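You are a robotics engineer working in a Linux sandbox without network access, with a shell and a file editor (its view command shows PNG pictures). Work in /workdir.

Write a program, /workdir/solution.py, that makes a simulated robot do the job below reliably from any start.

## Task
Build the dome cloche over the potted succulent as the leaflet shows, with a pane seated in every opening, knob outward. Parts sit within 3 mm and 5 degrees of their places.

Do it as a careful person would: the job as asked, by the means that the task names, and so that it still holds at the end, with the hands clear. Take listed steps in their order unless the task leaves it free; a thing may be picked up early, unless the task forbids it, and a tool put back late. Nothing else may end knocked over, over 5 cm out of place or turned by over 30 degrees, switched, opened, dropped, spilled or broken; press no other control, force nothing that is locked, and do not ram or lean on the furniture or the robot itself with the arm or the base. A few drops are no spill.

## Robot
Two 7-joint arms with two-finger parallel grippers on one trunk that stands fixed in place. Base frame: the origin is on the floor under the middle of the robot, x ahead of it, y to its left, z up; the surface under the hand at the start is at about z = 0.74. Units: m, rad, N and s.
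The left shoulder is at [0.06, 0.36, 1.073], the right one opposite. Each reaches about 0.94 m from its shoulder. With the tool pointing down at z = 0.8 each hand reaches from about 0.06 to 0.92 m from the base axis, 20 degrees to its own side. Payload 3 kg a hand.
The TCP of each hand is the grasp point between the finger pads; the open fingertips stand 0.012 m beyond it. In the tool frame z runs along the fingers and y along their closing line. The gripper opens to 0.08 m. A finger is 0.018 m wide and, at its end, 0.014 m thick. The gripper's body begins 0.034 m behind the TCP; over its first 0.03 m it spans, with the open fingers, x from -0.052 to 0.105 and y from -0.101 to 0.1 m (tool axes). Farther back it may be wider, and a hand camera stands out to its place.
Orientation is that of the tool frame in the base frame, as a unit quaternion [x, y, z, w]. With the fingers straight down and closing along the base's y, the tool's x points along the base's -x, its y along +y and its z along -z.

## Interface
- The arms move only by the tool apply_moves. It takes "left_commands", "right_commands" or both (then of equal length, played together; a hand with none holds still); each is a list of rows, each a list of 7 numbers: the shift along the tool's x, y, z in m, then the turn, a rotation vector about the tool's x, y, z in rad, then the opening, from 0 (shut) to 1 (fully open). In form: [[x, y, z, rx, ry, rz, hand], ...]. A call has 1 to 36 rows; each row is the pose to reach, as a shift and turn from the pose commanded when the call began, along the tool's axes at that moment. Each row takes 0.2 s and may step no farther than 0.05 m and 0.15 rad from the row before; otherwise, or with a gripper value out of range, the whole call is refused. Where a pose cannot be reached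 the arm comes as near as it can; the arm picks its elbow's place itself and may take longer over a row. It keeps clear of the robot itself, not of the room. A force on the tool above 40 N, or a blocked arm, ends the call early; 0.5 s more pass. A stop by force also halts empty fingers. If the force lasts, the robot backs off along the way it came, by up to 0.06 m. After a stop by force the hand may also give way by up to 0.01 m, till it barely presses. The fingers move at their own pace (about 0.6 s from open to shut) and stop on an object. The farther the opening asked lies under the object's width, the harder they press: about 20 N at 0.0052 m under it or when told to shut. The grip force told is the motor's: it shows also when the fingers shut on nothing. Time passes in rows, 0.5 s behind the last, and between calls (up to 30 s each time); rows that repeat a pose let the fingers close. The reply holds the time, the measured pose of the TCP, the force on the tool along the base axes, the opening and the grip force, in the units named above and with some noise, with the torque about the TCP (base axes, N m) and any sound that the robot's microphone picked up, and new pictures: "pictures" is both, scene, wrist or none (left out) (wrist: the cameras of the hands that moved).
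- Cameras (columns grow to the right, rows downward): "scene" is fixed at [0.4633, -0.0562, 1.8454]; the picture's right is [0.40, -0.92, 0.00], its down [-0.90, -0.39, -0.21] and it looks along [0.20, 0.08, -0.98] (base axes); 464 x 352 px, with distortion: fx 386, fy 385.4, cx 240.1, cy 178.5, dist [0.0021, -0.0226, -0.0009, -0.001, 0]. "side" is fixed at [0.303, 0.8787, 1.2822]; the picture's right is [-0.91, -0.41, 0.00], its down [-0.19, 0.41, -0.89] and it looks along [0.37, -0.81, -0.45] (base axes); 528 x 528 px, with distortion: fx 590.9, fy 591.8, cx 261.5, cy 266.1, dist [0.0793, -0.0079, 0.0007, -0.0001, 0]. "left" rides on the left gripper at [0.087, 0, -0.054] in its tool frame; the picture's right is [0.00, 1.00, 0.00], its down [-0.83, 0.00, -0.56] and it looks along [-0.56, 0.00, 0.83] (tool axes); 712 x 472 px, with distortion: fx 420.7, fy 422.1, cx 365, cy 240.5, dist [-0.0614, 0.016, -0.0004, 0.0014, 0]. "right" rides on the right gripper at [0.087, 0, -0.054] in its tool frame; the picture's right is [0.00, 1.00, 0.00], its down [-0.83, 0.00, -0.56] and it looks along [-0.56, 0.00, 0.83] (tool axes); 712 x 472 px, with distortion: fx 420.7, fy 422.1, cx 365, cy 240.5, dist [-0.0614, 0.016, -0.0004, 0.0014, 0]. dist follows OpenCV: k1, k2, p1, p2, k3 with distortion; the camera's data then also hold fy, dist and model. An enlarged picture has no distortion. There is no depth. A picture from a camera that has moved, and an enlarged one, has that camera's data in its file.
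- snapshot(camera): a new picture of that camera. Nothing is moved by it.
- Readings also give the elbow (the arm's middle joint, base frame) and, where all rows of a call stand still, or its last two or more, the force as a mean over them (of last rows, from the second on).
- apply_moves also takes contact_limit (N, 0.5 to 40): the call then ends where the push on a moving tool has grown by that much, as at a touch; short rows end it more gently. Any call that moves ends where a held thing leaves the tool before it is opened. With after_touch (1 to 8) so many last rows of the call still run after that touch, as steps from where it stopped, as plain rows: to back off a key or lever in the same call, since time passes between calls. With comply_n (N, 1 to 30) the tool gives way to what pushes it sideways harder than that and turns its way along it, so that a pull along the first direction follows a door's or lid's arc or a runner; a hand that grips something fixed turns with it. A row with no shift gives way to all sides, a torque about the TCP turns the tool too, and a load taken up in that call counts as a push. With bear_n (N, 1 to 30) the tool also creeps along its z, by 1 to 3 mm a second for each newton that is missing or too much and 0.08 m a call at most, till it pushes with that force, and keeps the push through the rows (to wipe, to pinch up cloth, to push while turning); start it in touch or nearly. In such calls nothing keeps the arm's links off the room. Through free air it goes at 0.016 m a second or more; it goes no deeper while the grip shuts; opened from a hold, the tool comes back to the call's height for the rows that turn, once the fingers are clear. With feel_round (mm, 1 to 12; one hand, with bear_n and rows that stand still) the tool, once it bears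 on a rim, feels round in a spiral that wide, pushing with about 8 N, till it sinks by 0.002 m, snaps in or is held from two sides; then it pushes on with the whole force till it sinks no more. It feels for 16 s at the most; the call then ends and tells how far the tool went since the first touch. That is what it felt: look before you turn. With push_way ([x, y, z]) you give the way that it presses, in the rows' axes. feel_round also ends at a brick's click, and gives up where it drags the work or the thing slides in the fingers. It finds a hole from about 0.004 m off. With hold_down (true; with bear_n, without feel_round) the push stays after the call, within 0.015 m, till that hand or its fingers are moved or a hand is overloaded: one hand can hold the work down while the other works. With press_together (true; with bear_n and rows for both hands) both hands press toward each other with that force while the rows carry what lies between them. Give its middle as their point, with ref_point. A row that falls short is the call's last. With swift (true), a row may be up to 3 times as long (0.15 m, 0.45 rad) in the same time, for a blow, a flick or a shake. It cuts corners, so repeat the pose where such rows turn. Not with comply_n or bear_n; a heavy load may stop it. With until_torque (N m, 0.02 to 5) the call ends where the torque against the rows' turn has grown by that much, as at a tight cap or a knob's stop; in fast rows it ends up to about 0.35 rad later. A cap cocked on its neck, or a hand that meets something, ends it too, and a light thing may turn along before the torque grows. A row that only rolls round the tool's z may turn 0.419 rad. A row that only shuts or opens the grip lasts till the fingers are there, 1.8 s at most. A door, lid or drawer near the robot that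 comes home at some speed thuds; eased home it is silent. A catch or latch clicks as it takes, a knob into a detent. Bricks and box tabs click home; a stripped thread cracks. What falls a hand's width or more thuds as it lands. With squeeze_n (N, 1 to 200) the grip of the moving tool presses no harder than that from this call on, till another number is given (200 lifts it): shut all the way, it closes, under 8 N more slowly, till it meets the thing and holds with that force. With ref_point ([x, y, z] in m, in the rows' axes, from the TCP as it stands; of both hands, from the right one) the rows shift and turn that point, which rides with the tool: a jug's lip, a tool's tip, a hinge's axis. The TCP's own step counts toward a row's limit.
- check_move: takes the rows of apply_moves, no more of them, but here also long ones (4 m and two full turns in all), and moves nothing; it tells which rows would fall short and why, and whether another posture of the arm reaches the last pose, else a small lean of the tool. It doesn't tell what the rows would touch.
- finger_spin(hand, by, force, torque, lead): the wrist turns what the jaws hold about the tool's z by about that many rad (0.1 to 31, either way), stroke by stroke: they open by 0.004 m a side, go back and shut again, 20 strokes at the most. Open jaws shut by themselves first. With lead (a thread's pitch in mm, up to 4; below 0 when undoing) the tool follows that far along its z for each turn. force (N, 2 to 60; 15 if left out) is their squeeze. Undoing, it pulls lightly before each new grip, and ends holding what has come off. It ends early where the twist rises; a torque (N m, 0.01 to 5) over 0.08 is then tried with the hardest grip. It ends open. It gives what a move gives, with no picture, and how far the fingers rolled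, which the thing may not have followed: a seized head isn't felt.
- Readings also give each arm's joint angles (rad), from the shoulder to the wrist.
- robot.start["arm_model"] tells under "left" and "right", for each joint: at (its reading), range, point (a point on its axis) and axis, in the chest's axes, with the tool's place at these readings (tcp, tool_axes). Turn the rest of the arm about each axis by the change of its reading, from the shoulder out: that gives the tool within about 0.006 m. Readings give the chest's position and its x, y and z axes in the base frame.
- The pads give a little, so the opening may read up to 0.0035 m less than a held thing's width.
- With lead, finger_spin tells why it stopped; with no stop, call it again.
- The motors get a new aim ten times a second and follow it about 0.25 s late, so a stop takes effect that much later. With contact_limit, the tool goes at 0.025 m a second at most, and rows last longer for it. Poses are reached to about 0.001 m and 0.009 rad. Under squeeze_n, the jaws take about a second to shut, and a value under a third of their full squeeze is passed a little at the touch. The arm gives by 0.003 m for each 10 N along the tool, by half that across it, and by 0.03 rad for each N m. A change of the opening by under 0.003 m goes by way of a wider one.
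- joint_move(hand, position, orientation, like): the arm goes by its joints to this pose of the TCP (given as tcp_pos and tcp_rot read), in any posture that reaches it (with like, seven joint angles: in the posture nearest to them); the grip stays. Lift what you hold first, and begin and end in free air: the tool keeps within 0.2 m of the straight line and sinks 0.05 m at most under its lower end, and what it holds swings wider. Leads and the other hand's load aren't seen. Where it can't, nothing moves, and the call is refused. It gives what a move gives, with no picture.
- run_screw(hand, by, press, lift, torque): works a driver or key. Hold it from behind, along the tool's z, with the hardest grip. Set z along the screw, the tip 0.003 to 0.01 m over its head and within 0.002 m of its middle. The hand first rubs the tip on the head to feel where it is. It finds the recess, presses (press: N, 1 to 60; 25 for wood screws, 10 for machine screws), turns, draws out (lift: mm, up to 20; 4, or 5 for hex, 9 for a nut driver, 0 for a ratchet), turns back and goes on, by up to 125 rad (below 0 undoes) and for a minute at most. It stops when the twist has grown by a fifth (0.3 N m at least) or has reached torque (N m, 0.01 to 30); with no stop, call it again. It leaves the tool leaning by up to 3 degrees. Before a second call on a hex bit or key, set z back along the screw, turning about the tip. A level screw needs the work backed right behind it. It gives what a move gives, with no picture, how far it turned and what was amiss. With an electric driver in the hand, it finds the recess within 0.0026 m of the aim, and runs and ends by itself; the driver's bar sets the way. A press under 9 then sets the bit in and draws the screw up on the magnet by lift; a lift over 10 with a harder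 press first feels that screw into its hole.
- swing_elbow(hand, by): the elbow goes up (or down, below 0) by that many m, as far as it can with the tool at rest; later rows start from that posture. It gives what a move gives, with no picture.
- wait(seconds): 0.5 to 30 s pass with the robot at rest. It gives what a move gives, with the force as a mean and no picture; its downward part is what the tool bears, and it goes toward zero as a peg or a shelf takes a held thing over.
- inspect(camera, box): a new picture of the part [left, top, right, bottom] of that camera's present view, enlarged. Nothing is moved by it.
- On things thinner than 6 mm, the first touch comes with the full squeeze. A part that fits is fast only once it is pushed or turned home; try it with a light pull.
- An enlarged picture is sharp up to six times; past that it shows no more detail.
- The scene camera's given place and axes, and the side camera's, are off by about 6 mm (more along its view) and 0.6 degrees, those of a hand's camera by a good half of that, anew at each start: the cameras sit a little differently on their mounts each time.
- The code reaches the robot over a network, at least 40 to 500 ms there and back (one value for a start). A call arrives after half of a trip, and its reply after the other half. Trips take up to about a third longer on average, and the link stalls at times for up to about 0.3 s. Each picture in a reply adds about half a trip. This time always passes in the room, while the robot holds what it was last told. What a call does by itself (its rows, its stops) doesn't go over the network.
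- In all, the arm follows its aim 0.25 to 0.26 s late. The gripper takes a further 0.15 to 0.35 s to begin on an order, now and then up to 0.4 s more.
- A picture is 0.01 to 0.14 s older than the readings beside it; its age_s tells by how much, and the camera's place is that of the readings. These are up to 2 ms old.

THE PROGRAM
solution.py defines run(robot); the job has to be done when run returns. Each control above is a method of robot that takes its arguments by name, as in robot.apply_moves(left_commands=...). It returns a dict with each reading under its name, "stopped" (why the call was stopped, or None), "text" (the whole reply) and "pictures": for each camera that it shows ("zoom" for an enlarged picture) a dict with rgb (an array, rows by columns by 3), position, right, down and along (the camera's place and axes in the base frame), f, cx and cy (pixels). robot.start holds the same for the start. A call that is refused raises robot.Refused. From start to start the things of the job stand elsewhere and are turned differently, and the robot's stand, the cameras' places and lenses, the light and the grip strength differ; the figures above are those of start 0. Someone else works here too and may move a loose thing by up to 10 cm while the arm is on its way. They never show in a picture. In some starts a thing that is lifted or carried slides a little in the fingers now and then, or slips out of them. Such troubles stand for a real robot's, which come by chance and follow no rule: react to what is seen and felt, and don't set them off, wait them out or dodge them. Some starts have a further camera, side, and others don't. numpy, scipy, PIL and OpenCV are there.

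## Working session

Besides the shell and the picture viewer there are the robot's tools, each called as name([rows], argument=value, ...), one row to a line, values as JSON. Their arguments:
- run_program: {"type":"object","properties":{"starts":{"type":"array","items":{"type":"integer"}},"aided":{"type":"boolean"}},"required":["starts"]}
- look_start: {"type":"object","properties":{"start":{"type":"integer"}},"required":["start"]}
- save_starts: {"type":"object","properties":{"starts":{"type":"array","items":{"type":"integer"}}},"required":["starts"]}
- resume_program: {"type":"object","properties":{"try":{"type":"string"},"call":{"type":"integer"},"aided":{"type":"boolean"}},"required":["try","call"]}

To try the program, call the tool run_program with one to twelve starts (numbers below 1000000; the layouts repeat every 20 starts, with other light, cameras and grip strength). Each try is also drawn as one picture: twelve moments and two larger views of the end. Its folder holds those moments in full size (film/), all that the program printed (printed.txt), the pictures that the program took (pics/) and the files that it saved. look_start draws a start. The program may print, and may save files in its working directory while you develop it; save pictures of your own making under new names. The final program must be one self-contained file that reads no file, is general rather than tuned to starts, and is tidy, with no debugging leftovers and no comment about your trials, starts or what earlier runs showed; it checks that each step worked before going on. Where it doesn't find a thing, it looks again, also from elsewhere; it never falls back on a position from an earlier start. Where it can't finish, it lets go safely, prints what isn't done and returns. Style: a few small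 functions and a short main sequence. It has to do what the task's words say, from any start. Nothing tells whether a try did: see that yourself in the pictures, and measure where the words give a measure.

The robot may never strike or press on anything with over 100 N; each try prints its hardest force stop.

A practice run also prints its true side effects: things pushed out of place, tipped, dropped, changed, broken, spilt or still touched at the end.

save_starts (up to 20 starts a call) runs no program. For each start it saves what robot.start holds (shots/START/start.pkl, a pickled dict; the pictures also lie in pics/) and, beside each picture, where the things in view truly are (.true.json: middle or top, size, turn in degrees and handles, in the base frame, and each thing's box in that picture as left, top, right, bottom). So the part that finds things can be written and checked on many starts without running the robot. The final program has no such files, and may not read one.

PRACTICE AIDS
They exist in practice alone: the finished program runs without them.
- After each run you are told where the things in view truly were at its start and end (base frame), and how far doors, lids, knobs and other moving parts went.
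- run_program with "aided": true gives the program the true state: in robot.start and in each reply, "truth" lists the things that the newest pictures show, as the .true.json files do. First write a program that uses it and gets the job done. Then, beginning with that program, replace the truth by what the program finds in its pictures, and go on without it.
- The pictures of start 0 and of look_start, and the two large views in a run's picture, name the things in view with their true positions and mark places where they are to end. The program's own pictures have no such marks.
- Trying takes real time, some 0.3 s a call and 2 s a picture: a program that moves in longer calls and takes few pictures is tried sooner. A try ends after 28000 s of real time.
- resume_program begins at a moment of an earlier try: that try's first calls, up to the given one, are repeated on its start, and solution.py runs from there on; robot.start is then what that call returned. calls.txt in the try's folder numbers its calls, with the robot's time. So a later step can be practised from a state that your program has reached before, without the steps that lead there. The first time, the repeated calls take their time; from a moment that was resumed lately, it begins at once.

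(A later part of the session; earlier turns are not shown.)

```bash
cd /workdir && cat p4_job.py
```

```text
# ---------------------------------------------------------------- the job

STATION = np.array([0.765, 0.125])       # where both arms work best on the deck
SERVE = 176 * DEG                        # the way an opening should face for the right hand
PARKED = {"left": tool(-45 * DEG, 0, (0.62, 0.42, 0.95)), "right": tool(150 * DEG, 0, (0.62, -0.24, 0.95))}
OUTLOOKS = {"left": [(0.75, 0.25, 0), (0.75, 0.42, -60), (0.75, 0.08, -90), (0.66, 0.25, -160)],
            "right": [(0.74, -0.18, 175), (0.7, 0.02, 150), (0.75, -0.33, 120), (0.64, 0.06, 190)]}


class Job:
    """What is known of the parts, and the steps of the leaflet."""

    def __init__(self, robot):
        self.robot, self.left, self.right = robot, Hand(robot, "left"), Hand(robot, "right")
        self.deck = self.frame = self.station = self.stand = self.spare = self.home = None
        self.glazed, self.troubles, self.twist = [], 0, 15 * DEG

    # ------------------------------------------------------------ looking

    def dome(self):
        return self.frame.pose if self.frame and self.frame is not self.left.load else None

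    def look(self, hand, point, yaw, tilt, away):
        goal = hand.outlook(np.array(point), yaw * DEG, tilt * DEG, away, self.dome())
        return hand.travel(goal, self.dome(), look=True)

    def outlooks(self, hand):
        """Views over the table from one place after another; for the right hand, the built dome is masked out."""
        built = [self.frame.outline()] if hand is self.right and self.home is not None else []
        for x, y, yaw in OUTLOOKS[hand.name]:
            yield self.look(hand, (x, y, TABLE_Z), yaw, 25, 0.42).behind(*built)

    def park(self, hand):
        if distance(hand.pose, PARKED[hand.name]) > 10 * MM:
            hand.travel(PARKED[hand.name], self.dome())

    def find(self, hand, shape, z):
        """The things of that shape that stand on about the level z."""
        for view in self.outlooks(hand):
            found = standing(view, shape, z)
            if found:
                return found
        raise Trouble(f"no {shape.name} is to be seen")

    def gather(self, shape, count):
        """Look for so many loose things of that shape; those that don't plainly lie flat are made out from close by."""
        hand, things, height = self.right, [], TABLE_Z + (43 if shape is POT else 20) * MM

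        def unknown(view):
            return view.behind(*(thing.outline() for thing in things + [self.frame] if thing))

        for view in self.outlooks(hand):
            things += standing(unknown(view), shape, TABLE_Z + BOARD) if shape is not POT else []
            for _, points in itertools.islice(patches(unknown(view), shape.colour, height), 3):
                point = np.array([points.mean().real, points.mean().imag, height])
                reach = np.linalg.norm((point - hand.shoulder)[:2])
                if len(things) < count and point[0] > 0.55 and reach < 0.93:
                    angles = (190, 25), (190, 60) if reach > 0.75 else (120, 10)
                    views = [unknown(self.look(hand, point, yaw, tilt, 0.2)) for yaw, tilt in angles]
                    things += filter(None, [make_out(views, shape, point)])
            if len(things) >= count:
                break
        if not things:
            raise Trouble(f"no {shape.name} is to be seen within reach")
        return things

    def find_deck(self):
        deck = self.find(self.left, DECK, TABLE_Z)[0]
        deck.pose = level(deck.pose, TABLE_Z)
        if not locate(self.look(self.left, deck.pose[:3, 3], -40, 15, 0.25), deck):
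            raise Trouble("the deck is not where it was")
        self.deck = deck
        self.park(self.left)

    def find_fallen(self):
        """Find the frame about where it was last held, though it may lie partly on the deck."""
        frame, last = self.frame, self.frame.pose
        shifts = box(range(-45, 46, 18), range(-45, 46, 18), [0])
        places = [resting(pose(shift) @ last, self.deck.pose) for shift in shifts]
        for yaw in (-40, -130):
            view = self.look(self.left, (*last[:2, 3], TABLE_Z + 0.05), yaw, 25, 0.32)
            frame.pose = resting(last, self.deck.pose)
            if locate(view, frame, ROUGH, range(-16, 17, 8), 0.25, places) and locate(view, frame, LOOSE, least=0.45):
                return
        frame.pose = self.find(self.left, FRAME, TABLE_Z)[0].pose

    def find_dome(self):
        """Find the deck with the frame on it anew: where it last was, or else wherever it seems to be."""
        frame, last = self.frame, self.frame.pose
        seen = (thing.pose for view in self.outlooks(self.left)
                for thing in spot(view, FRAME, TABLE_Z + RIM) + spot(view, DECK, TABLE_Z))
        for place in itertools.chain([last], seen):
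            view = self.look(self.left, (*place[:2, 3], TABLE_Z + 0.11), -40, 25, 0.17)
            frame.pose = yawed(yaw_of(last), (*place[:2, 3], TABLE_Z + RIM))
            if locate(view, frame, LYING, range(-30, 31, 6)):
                return self.park(self.left)
            frame.pose = last
        raise Trouble("the frame is not to be seen on the deck")

    def calibrate(self, hand, shape, z):
        """Fit the camera's place on its mount to the things of that shape, as seen from four sides."""
        things = self.find(hand, shape, z)
        for thing in things:
            thing.pose = level(thing.pose, z)
        middle = np.mean([thing.pose[:3, 3] for thing in things], 0) + [0, 0, 0.02]
        views = [self.look(hand, middle, yaw * hand.side, tilt, away)
                 for yaw, tilt, away in ((0, 10, 0.35), (-60, 25, 0.2), (-120, 5, 0.3), (-175, 30, 0.18))]
        fit(views, things, LYING, (12, 8, 4, 2, 1.2, 0.8), calibrate=True)
        if np.median([thing.score for thing in things]) < 0.8:
            raise Trouble(f"the views of the {shape.name} do not agree")
        hand.mount = between(views[0].given, views[0].pose)
        return things

    # ------------------------------------------------------------ handling

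    def best(self, options):
        """The option that costs least, without its cost. After repeated trouble, another one gives a new view."""
        rank = int(len(options) * np.clip(self.troubles - 1, 0, 6) / 10)
        return sorted(options, key=lambda option: option[0])[rank][1:]

    def pick(self, hand, thing, hold, width, freedom):
        """Look closely at the thing and grip it; hold is the tool's pose in the thing's axes."""
        opening = min(width + 18 * MM, WIDE)
        view = hand.travel(backed(thing.pose @ hold, 0.075), self.dome(), opening=opening, look=True)
        if not locate(view, thing, freedom):
            raise Trouble(f"the {thing.shape.name} is not where it was")
        z = LEVELS[np.abs(LEVELS - thing.pose[2, 3]).argmin()]
        if tilt_of(thing.pose) < 4 * DEG and abs(thing.pose[2, 3] - z) < 3 * MM:
            thing.pose = level(thing.pose, z)
            fit([view], [thing], LYING, (1.5, 1, 0.8))
        hand.move(backed(thing.pose @ hold, 0.025), step=25 * MM)
        hand.press(thing.pose @ hold, 8, 5 * MM)
        if hand.reply["stopped"] and distance(hand.pose, thing.pose @ hold) > 5 * MM:
            raise Trouble(f"the fingers met something on the way to the {thing.shape.name}")
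        hand.grip(thing, width)

    def set_right(self, thing, spare):
        """Carry a thing that lies askew or far off to the spare place, and turn it as far upright as
        the hand can; it tips the rest of the way. It is held by its collar, its knob or else its edges."""
        hand, shape, options = self.right, thing.shape, []
        if shape is POT:
            height, width, spins, leans = COLLAR, POT_WIDTH, range(0, 360, 15), range(-130, 131, 10)
        elif tilt_of(thing.pose) < 90 * DEG:
            height, width, spins, leans = 18.5 * MM, KNOB_WIDTH, range(0, 360, 15), range(-15, 36, 5)
        else:
            height, width, leans = 1.5 * MM, PANE_WIDTH[shape.sides], range(-180, 180, 10)
            spins = range(90, 450, 60 if shape.sides == 6 else 36)
        tips = box((-9, 9), (-1, 1), (12,)) * [1, min(width + 18 * MM, WIDE) / 2 / MM + 14, 1]
        for spin, lean, twist in itertools.product(spins, leans, (0, -15, 15, -30, 30) if shape is POT else (0,)):
            hold, reached = tool(spin * DEG, lean * DEG, (0, 0, height)), np.clip(lean, -15, 60)
            start = thing.pose @ hold
            start[:3, :3] = yawed(twist * DEG)[:3, :3] @ start[:3, :3]
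            slack = min(hand.slack(start), hand.slack(backed(start, 0.075))) if start[2, 2] < -0.5 else 0
            if slack > 0 and clearance(apply(start, BODY), self.dome()) > 0:
                room = apply(start, tips)[:, 2].min() - thing.outline()[:, 2].min()
                cost = abs(lean - reached) + abs(reached) / 3 + abs(twist) / 2
                cost -= 2000 * (min(room, 0.012) + min(slack, 0.01))
                options += [(cost, start, hold, reached)] if room > 2 * MM else []
        if not options:
            raise Trouble(f"the {shape.name} cannot be gripped where it lies")
        start, hold, reached = min(options, key=lambda option: option[0])[1:]
        self.pick(hand, thing, between(thing.pose, start), width, NEARLY)
        thing.pivot = hold
        place = tool(180 * DEG, reached * DEG, spare) @ np.linalg.inv(hold)
        hand.origin = raised(spare[2] - apply(place, shape.corners)[:, 2].min()) @ place
        hand.put_down(hand.origin, self.dome())

    def measure(self, hand, view, base, place):
        """Find the load in the fingers and the base in the view; give the load's goal."""
        load = hand.load
        if not locate(view, load, SLID if load.shape is POT else HELD):
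            raise Trouble(f"the {load.shape.name} is not seen in the fingers")
        load.pivot = between(load.pose, hand.pose)
        if load is self.frame:
            there = any(distance(pot.pose, base.pose @ place) < 10 * MM for pot in spot_pot(view, TABLE_Z + RIM))
        else:
            there = locate(view.behind(load.outline()), base, NEARLY)
        if not there:
            raise Trouble(f"the {base.shape.name} is not where it was")
        return nearest_turn(base.pose @ place, load.shape.sides, load.pose)

    def insert(self, hand, base, place, hover, free, tolerance):
        """Ease the load into its place, a pose in the base's axes, from the height free above it."""
        goal = nearest_turn(base.pose @ place, hand.load.shape.sides, hand.load.pose)
        for _ in range(3):
            view = hand.move(hand.holding(goal @ hover), step=20 * MM, look=True)
            goal = self.measure(hand, view, base, place)
            hand.move(hand.holding(goal @ raised(free)), step=20 * MM)
            hand.press(hand.holding(goal @ raised(-1.5 * MM)), pictures="wrist")
            for first in (True, False):
                if hand.load.shape is not POT:
                    goal = self.measure(hand, hand.view(hand.reply), base, place)
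                error = between(goal, hand.load.pose)
                if error[2, 3] < tolerance and tilt_of(error) < 3 * DEG:
                    return goal
                if not first or error[2, 3] > tolerance + 3.5 * MM:
                    break
                hand.bear(-goal[:3, 2])
            hand.move(hand.holding(goal @ raised(free)), step=5 * MM)
        raise Trouble(f"the {hand.load.shape.name} does not go in")

    def draw_deck(self):
        """Draw the empty deck to its station, with the shut fingers in its hole."""
        hand, deck = self.left, self.deck
        holds = [tool(-20 * DEG, lean * DEG, (0, 0, RIM + 12 * MM)) for lean in (0, -8, -16)]
        hold = next((hold for hold in holds if hand.slack(pose(deck.pose[:3, 3]) @ hold) > 0), holds[-1])
        above = backed(pose(deck.pose[:3, 3]) @ hold, 0.075)
        if not locate(hand.travel(above, None, opening=0, look=True), deck):
            raise Trouble("the deck is not where it was")
        inside, way = pose(deck.pose[:3, 3]) @ hold, np.r_[self.station - deck.pose[:2, 3], 0]
        hand.move(raised(18 * MM) @ inside, step=20 * MM)
        hand.press(raised(-3 * MM) @ inside)
        if hand.pose[2, 3] > inside[2, 3] + 5 * MM:
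            raise Trouble("the fingers missed the deck's hole")
        inside = raised(0.5 * MM) @ hand.pose
        hand.move(pose(way + 9 * MM * unit(way)) @ inside, pose(way) @ inside, step=6 * MM)
        hand.move(pose(way) @ raised(0.075) @ inside)
        self.find_deck()

    def strut_hold(self, goal, twist=0.0):
        """How to pinch a strut of the top opening so that the left hand can take the frame to the goal."""
        hand, options = self.left, []
        for k, half in itertools.product(range(5), (-1, 1)):
            hold = FACES[TOP][1] @ yawed(k * FIFTH) @ tool(half * 90 * DEG, 0, (29.5 * MM, 0, -8 * MM))
            start, end = self.frame.pose @ hold, goal @ hold @ yawed(-twist)
            (first, strain), (last, more) = hand.wrist_yaw(start), hand.wrist_yaw(end)
            slack = min(hand.slack(start), hand.slack(end), hand.slack(backed(start, 0.075)))
            if 5 + k not in self.glazed and slack > 0 and abs(last - first) < np.pi:
                options.append((max(strain, more) - 20 * min(slack, 0.05), hold))
        if not options:
            raise Trouble("no strut of the frame is within reach")
        return self.best(options)[0]

    def turn_deck(self, yaw):
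        """Turn the deck by a strut and ease it toward its station; a plain pull would tip the frame off.
        The strut twists in the fingers and parts them, and the hand turns that much farther."""
        hand, frame = self.left, self.frame
        for _ in range(4):
            turn = wrap(yaw - yaw_of(frame.pose))
            if abs(turn) < 7 * DEG:
                return self.park(hand)
            frame.pose = level(frame.pose, TABLE_Z + RIM)
            hold = self.strut_hold(frame.pose @ yawed(turn), np.sign(turn) * 32 * DEG)
            self.pick(hand, frame, hold, STRUT_WIDTH, LYING)
            way = np.r_[self.station - frame.pose[:2, 3], 0]
            way *= min(1, 9 * MM * abs(turn) / np.linalg.norm(way))
            arc = [pose(share * way) @ frame.pose @ yawed(share * turn)
                   for share in np.linspace(0, 1, int(abs(turn) / 0.08) + 4)]
            hold, twist = frame.pivot, min(self.twist, abs(turn))
            hand.unload()
            for part in [arc[:len(arc) // 2], arc[len(arc) // 2:]] + 4 * [arc[-1:]]:
                hand.move(*[T @ hold @ yawed(-np.sign(turn) * twist) for T in part])
                frame.pose, self.twist = part[-1], np.clip((hand.opening - hand.pinch) / (18 * MM), 0, 35 * DEG)
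                if frame.pose is arc[-1] and self.twist < twist + 3 * DEG:
                    break
                twist = self.twist
            if not locate(hand.release(), frame, LYING, range(-18, 19, 6)):
                raise Trouble("the frame is not where it was turned to")
        raise Trouble("the deck does not turn as it should")

    def choose_pane(self, index, panes):
        """The handiest of the panes, the hold on its knob and its seat, each turned to suit; None if none will do."""
        hand, sides, options = self.right, FACES[index][0], []
        period, spins = 2 * np.pi / sides, range(5 if index == TOP else 1)
        for twist, lean, m in itertools.product((0, -12, 12, -24, 24), (0, 8, 15, 22), spins):
            hold = tool(twist * DEG, lean * DEG, (0, 0, (17 + 0.06 * lean) * MM))
            end = self.frame.pose @ seat(index) @ yawed(m * period) @ hold
            for pane, k in itertools.product(panes, range(sides)):
                start = pane.pose @ yawed(k * period) @ hold
                slack = min(hand.slack(start), hand.slack(end), hand.slack(raised(0.04) @ end))
                gap = min(clearance(apply(start, BODY), None), clearance(apply(end, BODY), None)) if slack > 0 else 0
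                if gap > 4 * MM and clearance(apply(start, BODY), self.dome()) > 4 * MM:
                    swing = abs(hand.wrist_yaw(start)[0] - hand.wrist_yaw(end)[0])
                    cost = lean + abs(twist) / 2 + 8 * swing + 30 * start[0, 3]
                    cost -= 600 * (min(slack, 0.02) + min(gap, 0.02)) + 100 * (distance(start, pose(self.spare)) < 0.06)
                    options.append((cost, pane, k * period, hold, m * period))
        if not options:
            return None
        pane, turn, hold, spin = self.best(options)
        pane.pose = pane.pose @ yawed(turn)
        return pane, hold, seat(index) @ yawed(spin)

    def supply(self, index):
        """Choose a loose pane for the opening. One that lies askew or far off is first laid on the spare place."""
        shape = PANE[FACES[index][0]]
        due = sum(sides == shape.sides for k, (sides, _) in enumerate(FACES) if k not in self.glazed)
        for count in (due if self.troubles else 1, 1, 1, 1):
            panes = self.gather(shape, count)
            askew = [pane for pane in panes if tilt_of(pane.pose) > 6 * DEG]
            choice = not askew and self.choose_pane(index, panes)
            if choice:
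                return choice
            self.set_right(min(askew or panes, key=lambda pane: distance(pane.pose, pose(self.spare))), self.spare)
        raise Trouble(f"no {shape.name} can be taken to its opening")

    def pane_in(self, index):
        """Look into the opening: the pane that lies in it, as a list of one or none."""
        hand, place = self.right, self.frame.pose @ seat(index)
        stands = [backed(place @ yawed(m * FIFTH) @ tool(0, 15 * DEG), 0.09) for m in range(5 if index == TOP else 1)]
        view = hand.travel(max(stands, key=hand.slack), self.dome(), opening=WIDE / 2, look=True)
        if not locate(view, self.frame, LYING):
            raise Trouble("the frame is not where it was")
        pane = Thing(PANE[FACES[index][0]], self.frame.pose @ seat(index))
        return [pane] if locate(view, pane, LOOSE, (0, -15, 15, 30), 0.6) else []

    def seated(self, pane, index):
        goal = nearest_turn(self.frame.pose @ seat(index), pane.shape.sides, pane.pose)
        return distance(pane.pose, goal) < 2.2 * MM and np.linalg.norm(turn_of(between(goal, pane.pose))) < 4 * DEG

    # ------------------------------------------------------------ the steps

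    def survey(self):
        self.deck = self.calibrate(self.left, DECK, TABLE_Z)[0]
        self.park(self.left)
        way = STATION - self.deck.pose[:2, 3]
        self.station = STATION - way * np.clip(1 - 0.036 / np.linalg.norm(way), 0, 0.3)
        panes = self.calibrate(self.right, PANE[5], TABLE_Z + BOARD)
        self.spare = (0.76, min(pane.pose[1, 3] for pane in panes) - 0.135, TABLE_Z)

    def upright_pot(self):
        """The pot, set on its foot on the gravel if it had fallen."""
        for _ in range(4):
            pot = self.gather(POT, 1)[0]
            upright = pose(apply(pot.pose, np.array([0, 0, COLLAR]))) @ raised(-COLLAR)
            if tilt_of(pot.pose) < 10 * DEG or distance(upright, self.deck.pose @ raised(RIM)) < 3 * MM:
                return Thing(POT, upright)
            self.set_right(pot, self.deck.pose[:3, 3] + (-0.035, -0.05, GRAVEL))
        raise Trouble("the pot does not stand up")

    def place_pot(self):
        hand, place = self.right, raised(RIM)
        if self.troubles:
            self.find_deck()
        pot = self.upright_pot() if self.troubles else self.find(hand, POT, TABLE_Z + BOARD)[0]
        if distance(pot.pose, self.deck.pose @ place) < 4 * MM:
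            return self.park(hand)
        height = max(31 * MM, TABLE_Z + GRAVEL + 17 * MM - pot.pose[2, 3])      # the fingertips clear the gravel
        holds = [tool(yaw * DEG, lean * DEG, (0, 0, height)) for lean in range(30, 51, 5) for yaw in (195, 180)]
        if hand.slack(pose((self.deck.pose @ place)[:3, 3]) @ holds[4]) < 5 * MM:
            self.park(hand)
            self.draw_deck()
        ends = [pose(pot.pose[:3, 3]), pose((self.deck.pose @ place)[:3, 3])]
        holds = [hold for hold in holds if min(hand.slack(end @ hold) for end in ends) > 3 * MM]
        if not holds:
            raise Trouble("the pot or the deck is out of reach")
        pot.pose = ends[0]
        self.pick(hand, pot, holds[0], POT_WIDTH, ROUGH)
        way = (ends[1] - ends[0])[:3, 3] * [1, 1, 0]
        low = raised(max(TABLE_Z + BOARD - pot.pose[2, 3], 0) + 6 * MM) @ hand.pose
        beside = pose(max(np.linalg.norm(way) - 0.15, 0) * unit(way)) @ low
        hand.move(low, beside, step=10 * MM)
        hand.move(raised(TABLE_Z + 0.034 - pot.pose[2, 3]) @ hand.pose, step=10 * MM)
        goal = self.insert(hand, self.deck, place, pose((0, -0.055, 0.022)), 15 * MM, 4 * MM)
        hand.unload()
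        pot.pose = goal
        if not locate(hand.release(), pot) or distance(pot.pose, goal) > 3 * MM:
            raise Trouble("the pot does not stand in the hole")
        self.park(hand)

    def start_over(self):
        """Take the frame back to its stand if it lies on the deck, and see that the pot is still in."""
        hand, frame = self.left, self.frame
        self.find_fallen()
        if distance(frame.pose, self.deck.pose) < 0.24:
            stand = nearest_turn(level(self.stand, TABLE_Z), 5, frame.pose)
            self.pick(hand, frame, self.strut_hold(stand), STRUT_WIDTH, LOOSE)
            hand.origin = stand
            hand.put_down(stand, None)
        self.place_pot()

    def place_frame(self):
        hand, place = self.left, raised(RIM)
        if self.frame:
            self.start_over()
        frame = self.frame = self.find(hand, FRAME, TABLE_Z)[0]
        self.stand = frame.pose
        goal = nearest_turn(self.deck.pose @ place, 5, frame.pose)
        self.pick(hand, frame, self.strut_hold(goal), STRUT_WIDTH, ROUGH)
        over = hand.holding(raised(0.07) @ goal)
        hand.move(raised(over[2, 3] - hand.pose[2, 3]) @ hand.pose, over, step=20 * MM)
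        goal = self.insert(hand, self.deck, place, raised(0.035), 14 * MM, 2.5 * MM)
        if not locate(hand.release(), frame, LOOSE) or distance(frame.pose, goal) > 3 * MM or tilt_of(frame.pose) > DEG:
            raise Trouble("the frame does not sit on the deck")
        frame.pose = level(frame.pose, TABLE_Z + RIM)
        self.home = yaw_of(frame.pose)

    def glaze(self, index, yaw):
        hand, frame = self.right, self.frame
        if self.troubles:
            self.find_dome()
        if index != TOP:
            self.turn_deck(yaw)
        lodged = self.pane_in(index) if self.troubles else []
        if not (lodged and self.seated(lodged[0], index)):
            pane, hold, place = self.choose_pane(index, lodged) or self.supply(index)
            self.pick(hand, pane, hold, KNOB_WIDTH, LOOSE)
            lift = max(TABLE_Z + BOARD - pane.pose[2, 3], 0) + 0.029
            hand.move(hand.holding(pane.pose @ raised(lift)), step=15 * MM)
            if pane in lodged:
                hand.origin = level(pose(self.spare) @ yawed(yaw_of(pane.pose)), TABLE_Z)
            else:
                beside = level(frame.pose @ place, pane.pose[2, 3])
                beside[:2, 3] = frame.pose[:2, 3] + (-0.13, -0.2)
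                hand.travel(hand.holding(beside), self.dome(), step=30 * MM)
                hand.travel(hand.holding(frame.pose @ place @ raised(0.04)), self.dome(), step=30 * MM)
            self.insert(hand, frame, place, raised(0.025), 10 * MM, 1.2 * MM)
            if not locate(hand.release(), pane, LOOSE) or not self.seated(pane, index):
                raise Trouble(f"the {pane.shape.name} is not seated")
        self.glazed.append(index)
        frame.shape = frame_shape(self.glazed)
        self.park(hand)

    def openings(self):
        """The openings in the leaflet's order, each with the frame's yaw that serves it to the right hand.
        The deck goes round for the lower ring and back for the upper, to end about as it was found."""
        first = int(np.round((SERVE - self.home) / FIFTH))
        last = int(np.round((SERVE - self.home) / FIFTH - 0.5))
        lower = [(k % 5, SERVE - k * FIFTH) for k in range(first, first - 5, -1)]
        upper = [(5 + k % 5, SERVE - (k + 0.5) * FIFTH) for k in range(last - 4, last + 1)]
        upper[-1] = upper[-1][0], upper[-1][1] + np.clip(wrap(self.home - upper[-1][1]), -22 * DEG, 22 * DEG)
        return lower + upper + [(TOP, upper[-1][1])]

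    # ------------------------------------------------------------ trouble

    def clear_hands(self):
        """Put back whatever is held, and park both hands."""
        for hand in (self.right, self.left):
            if hand.load:
                hand.put_down(hand.origin, self.dome())
            if hand.pose[2, 3] < 0.92:
                hand.release()
            self.park(hand)

    def attempt(self, step, *arguments):
        """Do a step. After trouble, clear the hands and repeat the step, which then looks anew at its parts."""
        for _ in range(8):
            try:
                if self.troubles:
                    self.clear_hands()
                step(*arguments)
                self.troubles = 0
                return
            except (Trouble, self.robot.Refused, ValueError, IndexError, cv2.error) as trouble:
                self.troubles += 1
                print(f"Trouble: {trouble}")
        raise Trouble(step.__name__.replace("_", " "))


def run(robot):
    job = Job(robot)
    try:
        job.attempt(job.survey)
        job.attempt(job.place_pot)
        job.attempt(job.place_frame)
        for index, yaw in job.openings():
            job.attempt(job.glaze, index, yaw)
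        print("The cloche is built.")
    except Trouble as step:
        print(f"Not done: {step}; {len(FACES) - len(job.glazed)} openings have no pane.")
        with contextlib.suppress(Trouble):
            job.attempt(job.clear_hands)
```

```bash
cd /workdir && cat p1_model.py p2_vision.py
```

```text
"""Build the dome cloche over the potted succulent.

The leaflet's order is: deck, pot, frame, five lower five-sided panes, five
six-sided panes, top pane. The far side of the dome is out of reach, so the left
hand turns the deck by a strut of the frame to bring each opening round to the
right hand, and ends with the deck turned as it was found. Things are located
by fitting their edges in the pictures of the hand cameras.
"""
import contextlib
import copy
import itertools

import cv2
import numpy as np
from scipy.ndimage import gaussian_filter1d
from scipy.optimize import linprog
from scipy.spatial.transform import Rotation

MM, DEG = 1e-3, np.pi / 180
FIFTH = 72 * DEG


class Trouble(Exception):
    """A step did not work; the message says what was amiss."""


# ---------------------------------------------------------------- geometry

def unit(v):
    return v / np.linalg.norm(v, axis=-1, keepdims=True)


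def wrap(angle, period=2 * np.pi):
    return (angle + period / 2) % period - period / 2


def pose(place=(0, 0, 0), turn=(0, 0, 0)):
    """4 x 4 pose from a place and a rotation vector."""
    T = np.eye(4)
    T[:3, :3], T[:3, 3] = cv2.Rodrigues(np.array(turn, float))[0], place
    return T


def yawed(angle, place=(0, 0, 0)):
    return pose(place, (0, 0, angle))


def pitched(angle):
    return pose(turn=(0, angle, 0))


def raised(height):
    return pose((0, 0, height))


def apply(T, points):
    return points @ T[:3, :3].T + T[:3, 3]


def between(A, B):
    """Pose B as seen from pose A."""
    return np.linalg.inv(A) @ B


def turn_of(T):
    return Rotation.from_matrix(T[:3, :3]).as_rotvec()


def yaw_of(T):
    return np.arctan2(T[1, 0] - T[0, 1], T[0, 0] + T[1, 1])


def tilt_of(T):
    return np.arccos(np.clip(T[2, 2], -1, 1))


def level(T, z):
    """T set upright on the level z."""
    return yawed(yaw_of(T), (T[0, 3], T[1, 3], z))


def nearest_turn(T, sides, guide):
    """The pose among the symmetric turns of T that is turned most like the guide."""
    period = 2 * np.pi / sides
    return T @ yawed(period * np.round(yaw_of(between(T, guide)) / period))


def distance(A, B):
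    return np.linalg.norm(A[:3, 3] - B[:3, 3])


def ring(count, radius, z):
    """Regular polygon whose first side faces +x."""
    a = (np.arange(count) + 0.5) * 2 * np.pi / count
    return np.c_[radius * np.cos(a), radius * np.sin(a), np.full(count, z)]


def inset(polygon, inward, depth):
    """A flat polygon with its sides moved inward and its plane moved down."""
    sides = unit(np.roll(polygon, -1, 0) - polygon)
    normal = unit(np.cross(sides[0], sides[1]))
    m = np.cross(normal, sides)
    before = np.roll(m, 1, 0)
    return polygon + inward * (m + before) / (1 + (m * before).sum(1))[:, None] - depth * normal


def sides_of(polygon):
    return np.stack([polygon, np.roll(polygon, -1, 0)], 1)


def box(xs, ys, zs):
    """All points with the given coordinates, which are in mm."""
    return np.array(list(itertools.product(xs, ys, zs))) * MM


# ---------------------------------------------------------------- the parts

TABLE_Z, BOARD, RIM, GRAVEL = 0.74, 8 * MM, 14 * MM, 22 * MM
LEVELS = TABLE_Z + np.array([0, BOARD, RIM, GRAVEL])
STRUT = 46 * MM                          # the frame is the cap of a truncated icosahedron
MIDDLE = raised(16 * MM - 0.42533 * STRUT)
LEDGE = 4.9 * MM
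PROFILE = np.array([(0, 0), (2, 0), (3.55, 2.15), (3.55, 4.9), (8.55, 4.9), (8.55, 8), (2.5, 8)]) * MM
FACE_DISTANCE = {5: 2.32744 * STRUT, 6: 2.26728 * STRUT}
APOTHEM = {5: 27.35 * MM, 6: 35.5 * MM}
CUT = 2.2 * MM
KNOB_TOP, COLLAR = 19 * MM, 28 * MM
KNOB_WIDTH, STRUT_WIDTH, POT_WIDTH = 13.3 * MM, 11.8 * MM, 46 * MM
PANE_WIDTH = {5: 60 * MM, 6: 70 * MM}


def face(sides, azimuth, slope):
    return MIDDLE @ yawed(azimuth) @ pitched(slope) @ raised(FACE_DISTANCE[sides])


def seat(index):
    """Where a pane sits in an opening, as a pose in the frame."""
    return FACES[index][1] @ raised(-LEDGE)


def face_outline(sides, place):
    return apply(place, ring(sides, STRUT / 2 / np.sin(np.pi / sides), 0))


# Openings as (number of sides, pose in the frame): lower ring, upper ring, top.
FACES = ([(5, face(5, k * FIFTH, 63.435 * DEG)) for k in range(5)]
         + [(6, face(6, (k + 0.5) * FIFTH, 37.377 * DEG)) for k in range(5)]
         + [(5, face(5, FIFTH / 2, 0))])
TOP = 10
FOOT = np.concatenate([face_outline(*f)[[4, 0]] for f in FACES[:5]]) * [1, 1, 0]


class Shape:
    """What a part looks like: the corners of its convex outline, and either its edges and the quads that
    hide them, or the mix of red, green and blue that is higher inside that outline than around it.
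    At its marks it has its colour."""

    def __init__(self, name, sides, corners, mix=None, colour=None, marks=None, edges=None, quads=None):
        self.name, self.sides, self.corners = name, sides, corners
        self.mix, self.colour, self.marks, self.edges, self.quads = mix, colour, marks, edges, quads


def frame_shape(glazed=()):
    """The frame, with panes in the given openings."""
    strips = [(FOOT, FOOT + [0, 0, 16 * MM])]
    edges, corners, quads = [sides_of(FOOT)], [FOOT], []
    for index, opening in enumerate(FACES):
        profile = np.r_[PROFILE[:2], [[4.3 * MM, 1.9 * MM], [26 * MM, 1.9 * MM]]] if index in glazed else PROFILE
        rings = [inset(face_outline(*opening), *step) for step in profile]
        strips += zip(rings, rings[1:])
        edges += [sides_of(r) for r in rings[:-1]]
        corners.append(rings[0])
    for k in range(5):
        left, right = face_outline(*FACES[k]), face_outline(*FACES[(k + 1) % 5])
        quads.append([[left[1], left[0], right[4], right[3]]])
    quads += [np.concatenate([sides_of(a), sides_of(b)[:, ::-1]], 1) for a, b in strips]
    return Shape("frame", 5, np.concatenate(corners), edges=np.concatenate(edges), quads=np.concatenate(quads))


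def pane_shape(name, sides, mix, colour):
    """A pane: a thin polygon with its corners cut off."""
    rims = [sides_of(ring(sides, APOTHEM[sides] / np.cos(np.pi / sides), z * MM)) for z in (0.5, 2.6)]
    ends = np.concatenate(rims)
    corners = (ends + CUT * unit(ends[:, ::-1] - ends)).reshape(-1, 3)
    return Shape(name, sides, corners, mix, colour, ring(20, 0.75 * APOTHEM[sides], 3 * MM))


PANE = {5: pane_shape("five-sided pane", 5, (0, -1, 1), "purple"),
        6: pane_shape("six-sided pane", 6, (-1, 0, 0.95), "blue")}
FRAME = frame_shape()
DECK = Shape("deck", 5, inset(FOOT, 12.2 * MM, -GRAVEL), (-1, 1.5, 0))
POT = Shape("pot", 24, np.concatenate([ring(24, r * MM, z * MM) for r, z in ((20, 1), (23.45, 21), (23.45, 34))]),
            (1, -1.6, 0.6), "green", ring(8, 6 * MM, 47 * MM))


def resting(place, deck):
    """The pose in which the frame comes to rest when it is let down at that place, on or beside the deck."""
    foot = ring(72, 0.107, 0) + [0, 0, 1]
    radii = np.linalg.norm(foot[:, :2] + place[:2, 3] - deck[:2, 3], axis=1)
    ground = np.select([radii < 0.1, radii < 0.123], [GRAVEL, RIM], 0)
    x_slope, y_slope, z = linprog([0, 0, 1], -foot, -ground, bounds=(None, None)).x
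    return pose((*place[:2, 3], TABLE_Z + z), (y_slope, -x_slope, 0)) @ yawed(yaw_of(place))


# ---------------------------------------------------------------- seeing

# How far a pose may be from its guess: along, then about, the x, y and z of the thing's pivot.
LYING = np.array([12 * MM, 12 * MM, 0.02 * MM, 1e-4, 1e-4, 5 * DEG])
ROUGH = LYING + [0, 0, 4 * MM, 0, 0, 0]
NEARLY = np.array([3 * MM, 3 * MM, 1 * MM, 0.3 * DEG, 0.3 * DEG, 1.5 * DEG])
LOOSE = np.array([4 * MM, 4 * MM, 4 * MM, 5 * DEG, 5 * DEG, 5 * DEG])
ANYHOW = np.array([10 * MM, 10 * MM, 10 * MM, 20 * DEG, 20 * DEG, 20 * DEG])
HELD = np.array([5 * MM, 2 * MM, 5 * MM, 3 * DEG, 6 * DEG, 4 * DEG])
SLID = HELD * [1, 1, 0.2, 1e-3, 1e-3, 1e-3]
MOUNT = np.array([3 * MM, 3 * MM, 3 * MM, 0.2 * DEG, 0.2 * DEG, 0.05 * DEG])
TRIALS = np.r_[np.zeros((1, 6)), np.random.default_rng(0).uniform(-1, 1, (5000, 6))]


class Thing:
    """A part with its pose, and the share of its expected edges that the last fit found.
    Its pivot, a pose in its own axes, is where a hand holds it."""

    def __init__(self, shape, place):
        self.shape, self.pose, self.pivot, self.score = shape, place, np.eye(4), 0.0

    def outline(self):
        return apply(self.pose, self.shape.corners)

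    def shifted(self, step):
        return self.pose @ self.pivot @ pose(step[:3], step[3:]) @ np.linalg.inv(self.pivot)


class View:
    """A picture with its camera's pose, and a mask of what hides the things behind it."""

    def __init__(self, picture, mount=np.eye(4), gains=1.0):
        self.given = np.eye(4)
        self.given[:3] = np.array([picture[k] for k in ("right", "down", "along", "position")]).T
        self.pose = self.given @ mount
        self.image = np.float32(picture["rgb"] * gains)
        self.focal = np.array([picture["f"], picture.get("fy", picture["f"])])
        self.centre = np.array([picture["cx"], picture["cy"]]) - 0.5
        self.lens = picture.get("dist", [0] * 5)
        self.hidden = np.zeros(self.image.shape[:2], np.uint8)

    def project(self, points):
        q = (points - self.pose[:3, 3]) @ self.pose[:3, :3]
        depth = np.maximum(q[..., 2], 5 * MM)
        x, y = q[..., 0] / depth, q[..., 1] / depth
        k1, k2, p1, p2, k3 = self.lens
        r = np.minimum(x * x + y * y, 1.5)
        gain = 1 + r * (k1 + r * (k2 + r * k3))
        x, y = x * gain + 2 * p1 * x * y + p2 * (r + 2 * x * x), y * gain + 2 * p2 * x * y + p1 * (r + 2 * y * y)
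        return np.stack([x, y], -1) * self.focal + self.centre

    def sample(self, image, pixels, outside=0):
        at = pixels.reshape(len(pixels), -1, 2).astype(np.float32)
        values = cv2.remap(image, at, None, cv2.INTER_LINEAR, borderValue=outside)
        return values.reshape(pixels.shape[:-1] + image.shape[2:])

    def behind(self, *solids):
        """This view with the given convex solids, as point sets, masked out."""
        other = copy.copy(self)
        other.hidden = self.hidden.copy()
        for points in solids:
            hull = cv2.convexHull(np.int32(np.round(self.project(points))))
            cv2.fillConvexPoly(other.hidden, hull, 255)
            cv2.polylines(other.hidden, [hull], True, 255, 7)
        return other

    def shows(self, pixels):
        height, width = self.hidden.shape
        inside = (pixels > 4).all(-1) & (pixels < [width - 5, height - 5]).all(-1)
        return inside & (self.sample(self.hidden, pixels) == 0)


def unblocked(eye, points, quads):
    """Which points no quadrilateral hides from the eye."""
    rays, corners = np.float32(points - eye), np.float32(quads - eye)
    normals = np.cross(corners[:, 2] - corners[:, 0], corners[:, 3] - corners[:, 1])
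    side = np.stack([rays @ np.cross(corners[:, k - 1], corners[:, k]).T for k in range(4)])
    crossed = (side.min(0) >= 0) | (side.max(0) <= 0)
    share = (normals * corners[:, 0]).sum(1) / (rays @ normals.T + 1e-20)
    return ~(crossed & (share > 0) & (share < 0.997)).any(1)


def edge_pieces(view, thing):
    """Short pieces of the thing's edges that are in sight: rows of points, and the way across each."""
    eye, outlined = view.pose[:3, 3], thing.shape.edges is None
    if outlined:
        corners = thing.outline()
        edges = sides_of(corners[cv2.convexHull(np.float32(view.project(corners)), returnPoints=False)[:, 0]])
    else:
        edges = apply(thing.pose, thing.shape.edges)
    lengths = np.linalg.norm(edges[:, 1] - edges[:, 0], axis=1)
    counts = np.ceil(lengths / ((7 if outlined else 25) * MM)).astype(int) * (lengths > 3 * MM)
    index = np.repeat(np.arange(len(edges)), counts)
    rank = np.arange(len(index)) - np.repeat(np.cumsum(counts) - counts, counts)
    along = 0.1 + 0.8 * (rank[:, None] + (np.arange(9) + 0.5) / 9) / counts[index, None]
    start, way = edges[index, 0], edges[index, 1] - edges[index, 0]
    points = start[:, None] + along[..., None] * way[:, None]
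    across = unit(np.cross(way, start - eye))
    across *= np.where(((start - thing.outline().mean(0)) * across).sum(1) < 0, -1, 1)[:, None]
    keep = view.shows(view.project(points)).all(1) if len(points) else np.zeros(0, bool)
    if keep.any() and not outlined:
        ends = points[keep][:, [0, -1]].reshape(-1, 3)
        keep[keep] = unblocked(eye, ends, apply(thing.pose, thing.shape.quads)).reshape(-1, 2).all(1)
    return points[keep], across[keep]


def scan_across(view, shape, points, across, span):
    """Look across each piece, in half pixels up to span each way. Gives the size of a pixel there,
    the strength of the picture's edges, and how clear each of its peaks is, from 0 to 1."""
    pixels = view.project(points)
    step = view.project(points + 0.1 * MM * across[:, None]) - pixels
    size = 0.1 * MM / np.linalg.norm(step[:, 4], axis=1)
    reach = 2 * int(min(span / size.min(), 120)) + 10
    lines = pixels[:, :, None] + np.arange(-reach, reach + 1)[:, None] / 2 * unit(step)[:, :, None]
    slope = 2 * gaussian_filter1d(view.sample(view.image, lines), 1.6, axis=2, order=1)
    if shape.mix is None:
        strength, scatter = (np.linalg.norm(s, axis=2) / 1.7 for s in (slope.mean(1), slope.std(1)))
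    else:
        strength, scatter = np.maximum(-slope.mean(1) @ shape.mix, 0), (slope @ shape.mix).std(1)
    peak = (strength > np.roll(strength, 1, 1)) & (strength > np.roll(strength, -1, 1)) & view.shows(lines[:, 4])
    return size, strength, peak * strength ** 2 / (strength ** 2 + 2 * scatter ** 2 + 4)


def edge_rates(T, points, across):
    """How each edge moves across itself when pose T shifts along and turns about its own axes."""
    return np.c_[across @ T[:3, :3], np.cross(points - T[:3, 3], across) @ T[:3, :3]]


def vote(view, thing, start, freedom):
    """The pose near the start that puts most of the thing's edges on edges in the picture: (votes, pose)."""
    thing.pose = start
    points, across = edge_pieces(view, thing)
    if len(points) < 4:
        return 0.0, thing.pose
    rates = edge_rates(thing.pose @ thing.pivot, points[:, 4], across)
    size, _, clear = scan_across(view, thing.shape, points, across, np.max(np.abs(rates) @ freedom))
    table = np.float32(gaussian_filter1d(clear, 2, axis=1) - gaussian_filter1d(clear, 8, axis=1))
    rates, middle = np.float32(2 * rates / size[:, None]), table.shape[1] // 2

    def votes(steps):
        columns = np.int32(rates @ np.float32(steps.reshape(-1, 6).T) + middle + 0.5)
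        return np.take_along_axis(table, np.clip(columns, 0, 2 * middle), 1).mean(0).reshape(steps.shape[:-1])

    steps = freedom * np.r_[TRIALS, 0.3 * TRIALS[:1000]]
    best = steps[np.argsort(votes(steps))[-24:]]
    for share, trials in zip((0.3, 0.2, 0.1, 0.05), TRIALS[1:401].reshape(4, -1, 6)):
        steps = best[:, None] + share * freedom * np.r_[TRIALS[:1], trials]
        best = steps[np.arange(len(best)), votes(steps).argmax(1)]
    return votes(best).max(), thing.shifted(best[votes(best).argmax()])


def find_edges(view, thing, span):
    """For each piece of edge: its middle, the way across it, how far that way the picture
    shows it (NaN where it doesn't), and the size of a pixel there."""
    points, across = edge_pieces(view, thing)
    if not len(points):
        return np.zeros((0, 3)), across, np.zeros(0), np.zeros(0)
    size, strength, clear = scan_across(view, thing.shape, points, across, span)
    offsets = (np.arange(clear.shape[1]) - clear.shape[1] // 2) / 2
    away = np.abs(offsets) / np.maximum(span / size, 2.0)[:, None]
    merit = np.where((clear > 0) & (away <= 1), strength * (1 - 0.5 * away ** 2), 0)
    best, rows = np.clip(merit.argmax(1), 1, len(offsets) - 2), np.arange(len(points))
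    before, top, after = (strength[rows, best + k] for k in (-1, 0, 1))
    found = offsets[best] + 0.25 * (before - after) / np.minimum(before - 2 * top + after, -1e-6)
    return points[:, 4], across, np.where(merit[rows, best] > 1.5, found * size, np.nan), size


def robust_step(rates, offsets, noise, spread, strayed, span):
    """Least-squares step that ignores stray edges and stays near the guess."""
    step = np.zeros(len(spread))
    for scale in span * np.array([1, 0.6, 0.4, 0.25, 0.15, 0.1]):
        misfit = (offsets - rates @ step) / np.maximum(scale, 1.5 * noise)
        weighted = rates.T / (noise * (1 + misfit ** 2)) ** 2
        step = np.linalg.solve(weighted @ rates + np.diag(spread ** -2.0), weighted @ offsets - strayed / spread ** 2)
    return step


def fit(views, things, freedom, spans, calibrate=False):
    """Move the things' poses onto their edges in the views, searching the given mm each round.
    With calibrate, the camera's place on its mount is fitted too."""
    spread = [freedom * [1, 1, 1, 1, 1, 1e-3 if thing.shape is POT else 1] for thing in things]
    spread = np.concatenate(spread + [MOUNT * (1 if calibrate else 1e-6)])
    strayed = np.zeros(len(spread))
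    for span in np.array(spans) * MM:
        rows = []
        for view, (k, thing) in itertools.product(views, enumerate(things)):
            points, across, offsets, size = find_edges(view, thing, span)
            rates = np.zeros((len(points), len(spread)))
            rates[:, 6 * k:6 * k + 6] = edge_rates(thing.pose @ thing.pivot, points, across)
            rates[:, -6:] = -edge_rates(view.pose, points, across)
            rows.append((rates, offsets, 0.1 * MM + 0.4 * size, np.full(len(points), k)))
        rates, offsets, noise, owner = (np.concatenate(column) for column in zip(*rows))
        seen = ~np.isnan(offsets)
        step = robust_step(rates[seen], offsets[seen], noise[seen], spread, strayed, span)
        strayed += step
        good = np.abs(offsets - rates @ step) < 1.5 * noise
        for k, thing in enumerate(things):
            thing.pose = thing.shifted(step[6 * k:6 * k + 6])
            thing.score = good[owner == k].sum() / max((owner == k).sum(), 8)
        for view in views:
            view.pose = view.pose @ pose(step[-6:-3], step[-3:])


def filled(view, thing):
    """What share of the thing's marks is on leaves, for the pot, or on glass, for a pane."""
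    pixels = view.project(apply(thing.pose, thing.shape.marks))
    mask = colour_mask(view, "green" if thing.shape is POT else "glass")
    return view.sample(mask, pixels).sum() / max(view.shows(pixels).sum(), 1)


def uncluttered(view, shape):
    """The view for a fit of that shape: the pot's leaves are masked out."""
    view = view.behind()
    if shape is POT:
        view.hidden[colour_mask(view, POT.colour) > 0] = 255
    return view


def locate(view, thing, freedom=LYING, turns=(0,), least=0.5, places=()):
    """Find the thing near its pose or the other places, trying the given turns in degrees.
    Where it isn't seen, leave the pose."""
    view, guess, results = uncluttered(view, thing.shape), thing.pose, []
    starts = [place @ yawed(turn * DEG) for place in (guess, *places) for turn in turns]
    if thing.shape.edges is None:
        for start, spans in itertools.product(starts, ((2, 1.5, 1, 0.8), (5, 3, 2, 1, 0.8), (12, 7, 4, 2, 1, 0.8))):
            thing.pose = start
            fit([view], [thing], freedom, spans)
            results.append((thing.score - 0.005 * spans[0], thing.pose))
    else:
        thing.pose = max((vote(view, thing, start, freedom) for start in starts), key=lambda result: result[0])[1]
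        for share in (0.4, 0.8, 0.5):
            thing.pose = vote(view, thing, thing.pose, share * freedom)[1]
            fit([view], [thing], 0.2 * freedom, (1.2, 0.8))
            results.append((thing.score, thing.pose))
    thing.pose = max(results, key=lambda result: result[0])[1]
    fit([view], [thing], 0.2 * freedom, (1.2, 0.8))
    if thing.shape in PANE.values() and filled(view, thing) < 0.5:
        thing.score = 0.0
    if thing.score < least:
        thing.pose = guess
    return thing.score >= least


def shows_knob(views, pane):
    """Whether a knob interrupts the colour of the pane's upper face."""
    points = apply(pane.pose, np.r_[pane.shape.marks, [[0, 0, 11 * MM]]])
    tints = sum(view.sample(view.image, view.project(points)) @ pane.shape.mix for view in views)
    return tints[-1] < max(0.5 * np.median(tints), 20)


def make_out(views, shape, point):
    """The pot or pane, however it lies, whose coloured part is near the point; None if there is none."""
    grid = point + box(range(-45, 46, 3), range(-45, 46, 3), range(-27, 46, 3))
    merit = np.prod([view.sample(cv2.GaussianBlur(colour_mask(view, shape.colour), (0, 0), 25), view.project(grid))
                     for view in views], 0)
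    random, clear, things = np.random.default_rng(0), [uncluttered(view, shape) for view in views], []
    for middle in random.choice(grid[merit >= 0.9 * merit.max()], 120):
        way, turn, tilt = random.uniform(0, [360, 360, 105 if shape is POT else 45]) * DEG
        place = yawed(way, middle) @ pitched(tilt) @ yawed(turn) @ pose(-shape.marks.mean(0))
        things.append(Thing(shape, place))
        fit(clear, things[-1:], ANYHOW, (10, 6, 4, 2, 1.2, 0.8))
    for thing in sorted(things, key=lambda thing: -thing.score)[:20]:
        if thing.score > 0.5 and min(filled(view, thing) for view in views) > 0.6:
            flipped = thing.pose @ pose((0, 0, 3 * MM), (np.pi, 0, 0))
            room_for_knob = (flipped @ raised(KNOB_TOP))[2, 3] > TABLE_Z - 4 * MM
            if shape is not POT and room_for_knob and not shows_knob(views, thing):
                thing.pose = flipped
            return thing
    return None


def table_grid(z, step):
    """Points over the part of the table that the hands can reach."""
    x, y = np.meshgrid(np.arange(0.5, 1.02, step), np.arange(-0.55, 0.65, step))
    return np.stack([x, y, np.full_like(x, z)], -1)


def white_balance(view):
    """Gains that give the table's wood its plain colour, and brighten it if it is dim."""
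    pixels = view.project(table_grid(TABLE_Z, 10 * MM)[:, 6:-7].reshape(-1, 3))
    colours = np.log(view.sample(view.image, pixels[view.shows(pixels)]) + 8)
    warmth = colours[:, 0] - colours[:, 2]
    wood = colours[warmth > np.median(warmth) - 0.21]
    lift = max(4.55 - np.median(wood[:, 1]), 0)
    return np.exp(lift + np.array([0.255, 0, -0.28]) - np.median(wood - wood[:, 1:2], 0))


def colour_mask(view, colour):
    """Which pixels are purple, blue, green, grey, or glass of either tint. Panes may also glare white."""
    r, g, b = np.log(cv2.GaussianBlur(view.image, (0, 0), 1.0) + 8).transpose(2, 0, 1)
    glare = (b - r > -0.1) & (b > 5.25)
    masks = {"purple": (r - g > 0.1) & (b - g > 0.1) | glare,
             "blue": (b - r > 0.2) & (g - r > 0.1) & (b > g) & (b > 3.9) | glare,
             "glass": (b - g > 0.08) | (b - r > 0.2) | glare,
             "green": (g - r > 0.22) & (g - b > 0.08),
             "grey": (np.abs(r - b) < 0.24) & (np.abs(r - g) < 0.2) & (b - g < 0.15) & (g > 4.0)}
    return np.float32(masks[colour] & (view.hidden == 0))


def patches(view, colour, z):
    """Patches of a colour, laid on the level z and made convex, largest first: (area, their points as x + iy)."""
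    grid = table_grid(z, MM)
    mask = np.uint8(view.sample(colour_mask(view, colour), view.project(grid)) > 0.5)
    mask = cv2.morphologyEx(mask, cv2.MORPH_OPEN, np.ones((3, 3), np.uint8))
    contours = cv2.findContours(mask, cv2.RETR_EXTERNAL, cv2.CHAIN_APPROX_SIMPLE)[0]
    for contour in sorted(contours, key=cv2.contourArea, reverse=True):
        if cv2.contourArea(contour) > 300:
            inside = cv2.fillConvexPoly(np.zeros_like(mask), cv2.convexHull(contour), 1) > 0
            yield inside.sum() * MM ** 2, grid[inside] @ [1, 1j, 0]


def spot_panes(view, z, sides):
    """Rough poses of the panes that lie on about the level z."""
    found = []
    for area, points in patches(view, PANE[sides].colour, z + 2 * MM):
        if 0.6 < area / (sides * APOTHEM[sides] ** 2 * np.tan(np.pi / sides)) < 1.35:
            middle = points.mean()
            yaw = np.angle(-((points - middle) ** sides).sum()) / sides
            found.append(Thing(PANE[sides], yawed(yaw, (middle.real, middle.imag, z))))
    return found


def spot_pot(view, z):
    """Rough pose of the pot, from the largest patch of green."""
    area, points = next(patches(view, POT.colour, z + 47 * MM), (0, None))
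    return [Thing(POT, pose((points.mean().real, points.mean().imag, z)))] if area > 600 * MM ** 2 else []


def spot_grey(view, z, shape):
    """Rough pose of the deck's gravel or of the frame: where its grey pattern matches best."""
    if shape is DECK:
        grey = np.r_[ring(10, 45 * MM, GRAVEL), inset(shape.corners, 8 * MM, 0)]
        other = np.r_[ring(24, 114 * MM, RIM), sides_of(FOOT).mean(1) * 0.97 + [0, 0, RIM]]
    else:
        grey = np.concatenate([sides_of(inset(face_outline(*f), 0, 3 * MM)).mean(1) for f in FACES[:10]])
        other = np.r_[[place[:3, 3] for _, place in FACES[5:]] * 2, ring(24, 128 * MM, 20 * MM)]
    mask = cv2.GaussianBlur(colour_mask(view, "grey"), (0, 0), view.focal[0] * 2.5 * MM / (view.pose[2, 3] - z))
    mask[view.hidden > 0] = 0.5
    grid, best = table_grid(z, 6 * MM), (0.4, [])
    for yaw in np.arange(0, FIFTH, 6 * DEG):
        means = [view.sample(mask, view.project(grid[:, :, None] + apply(yawed(yaw), p)), 0.5).mean(2)
                 for p in (grey, other)]
        merit = means[0] - means[1]
        if merit.max() > best[0]:
            best = merit.max(), [Thing(shape, yawed(yaw, grid.reshape(-1, 3)[merit.argmax()]))]
    return best[1]


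def spot(view, shape, z):
    """Rough poses of the things of that shape that stand on about the level z."""
    if shape is POT:
        return spot_pot(view, z)
    return spot_grey(view, z, shape) if shape in (DECK, FRAME) else spot_panes(view, z, shape.sides)


def standing(view, shape, z):
    """The things of that shape that plainly stand upright on about the level z."""
    things = spot(view, shape, z)
    if shape in PANE.values():
        return [pane for pane in things if locate(view, pane, ROUGH, least=0.85) and shows_knob([view], pane)]
    return [thing for thing in things if locate(view, thing, ROUGH, (-6, 0, 6), 0 if shape is POT else 0.4)]
```

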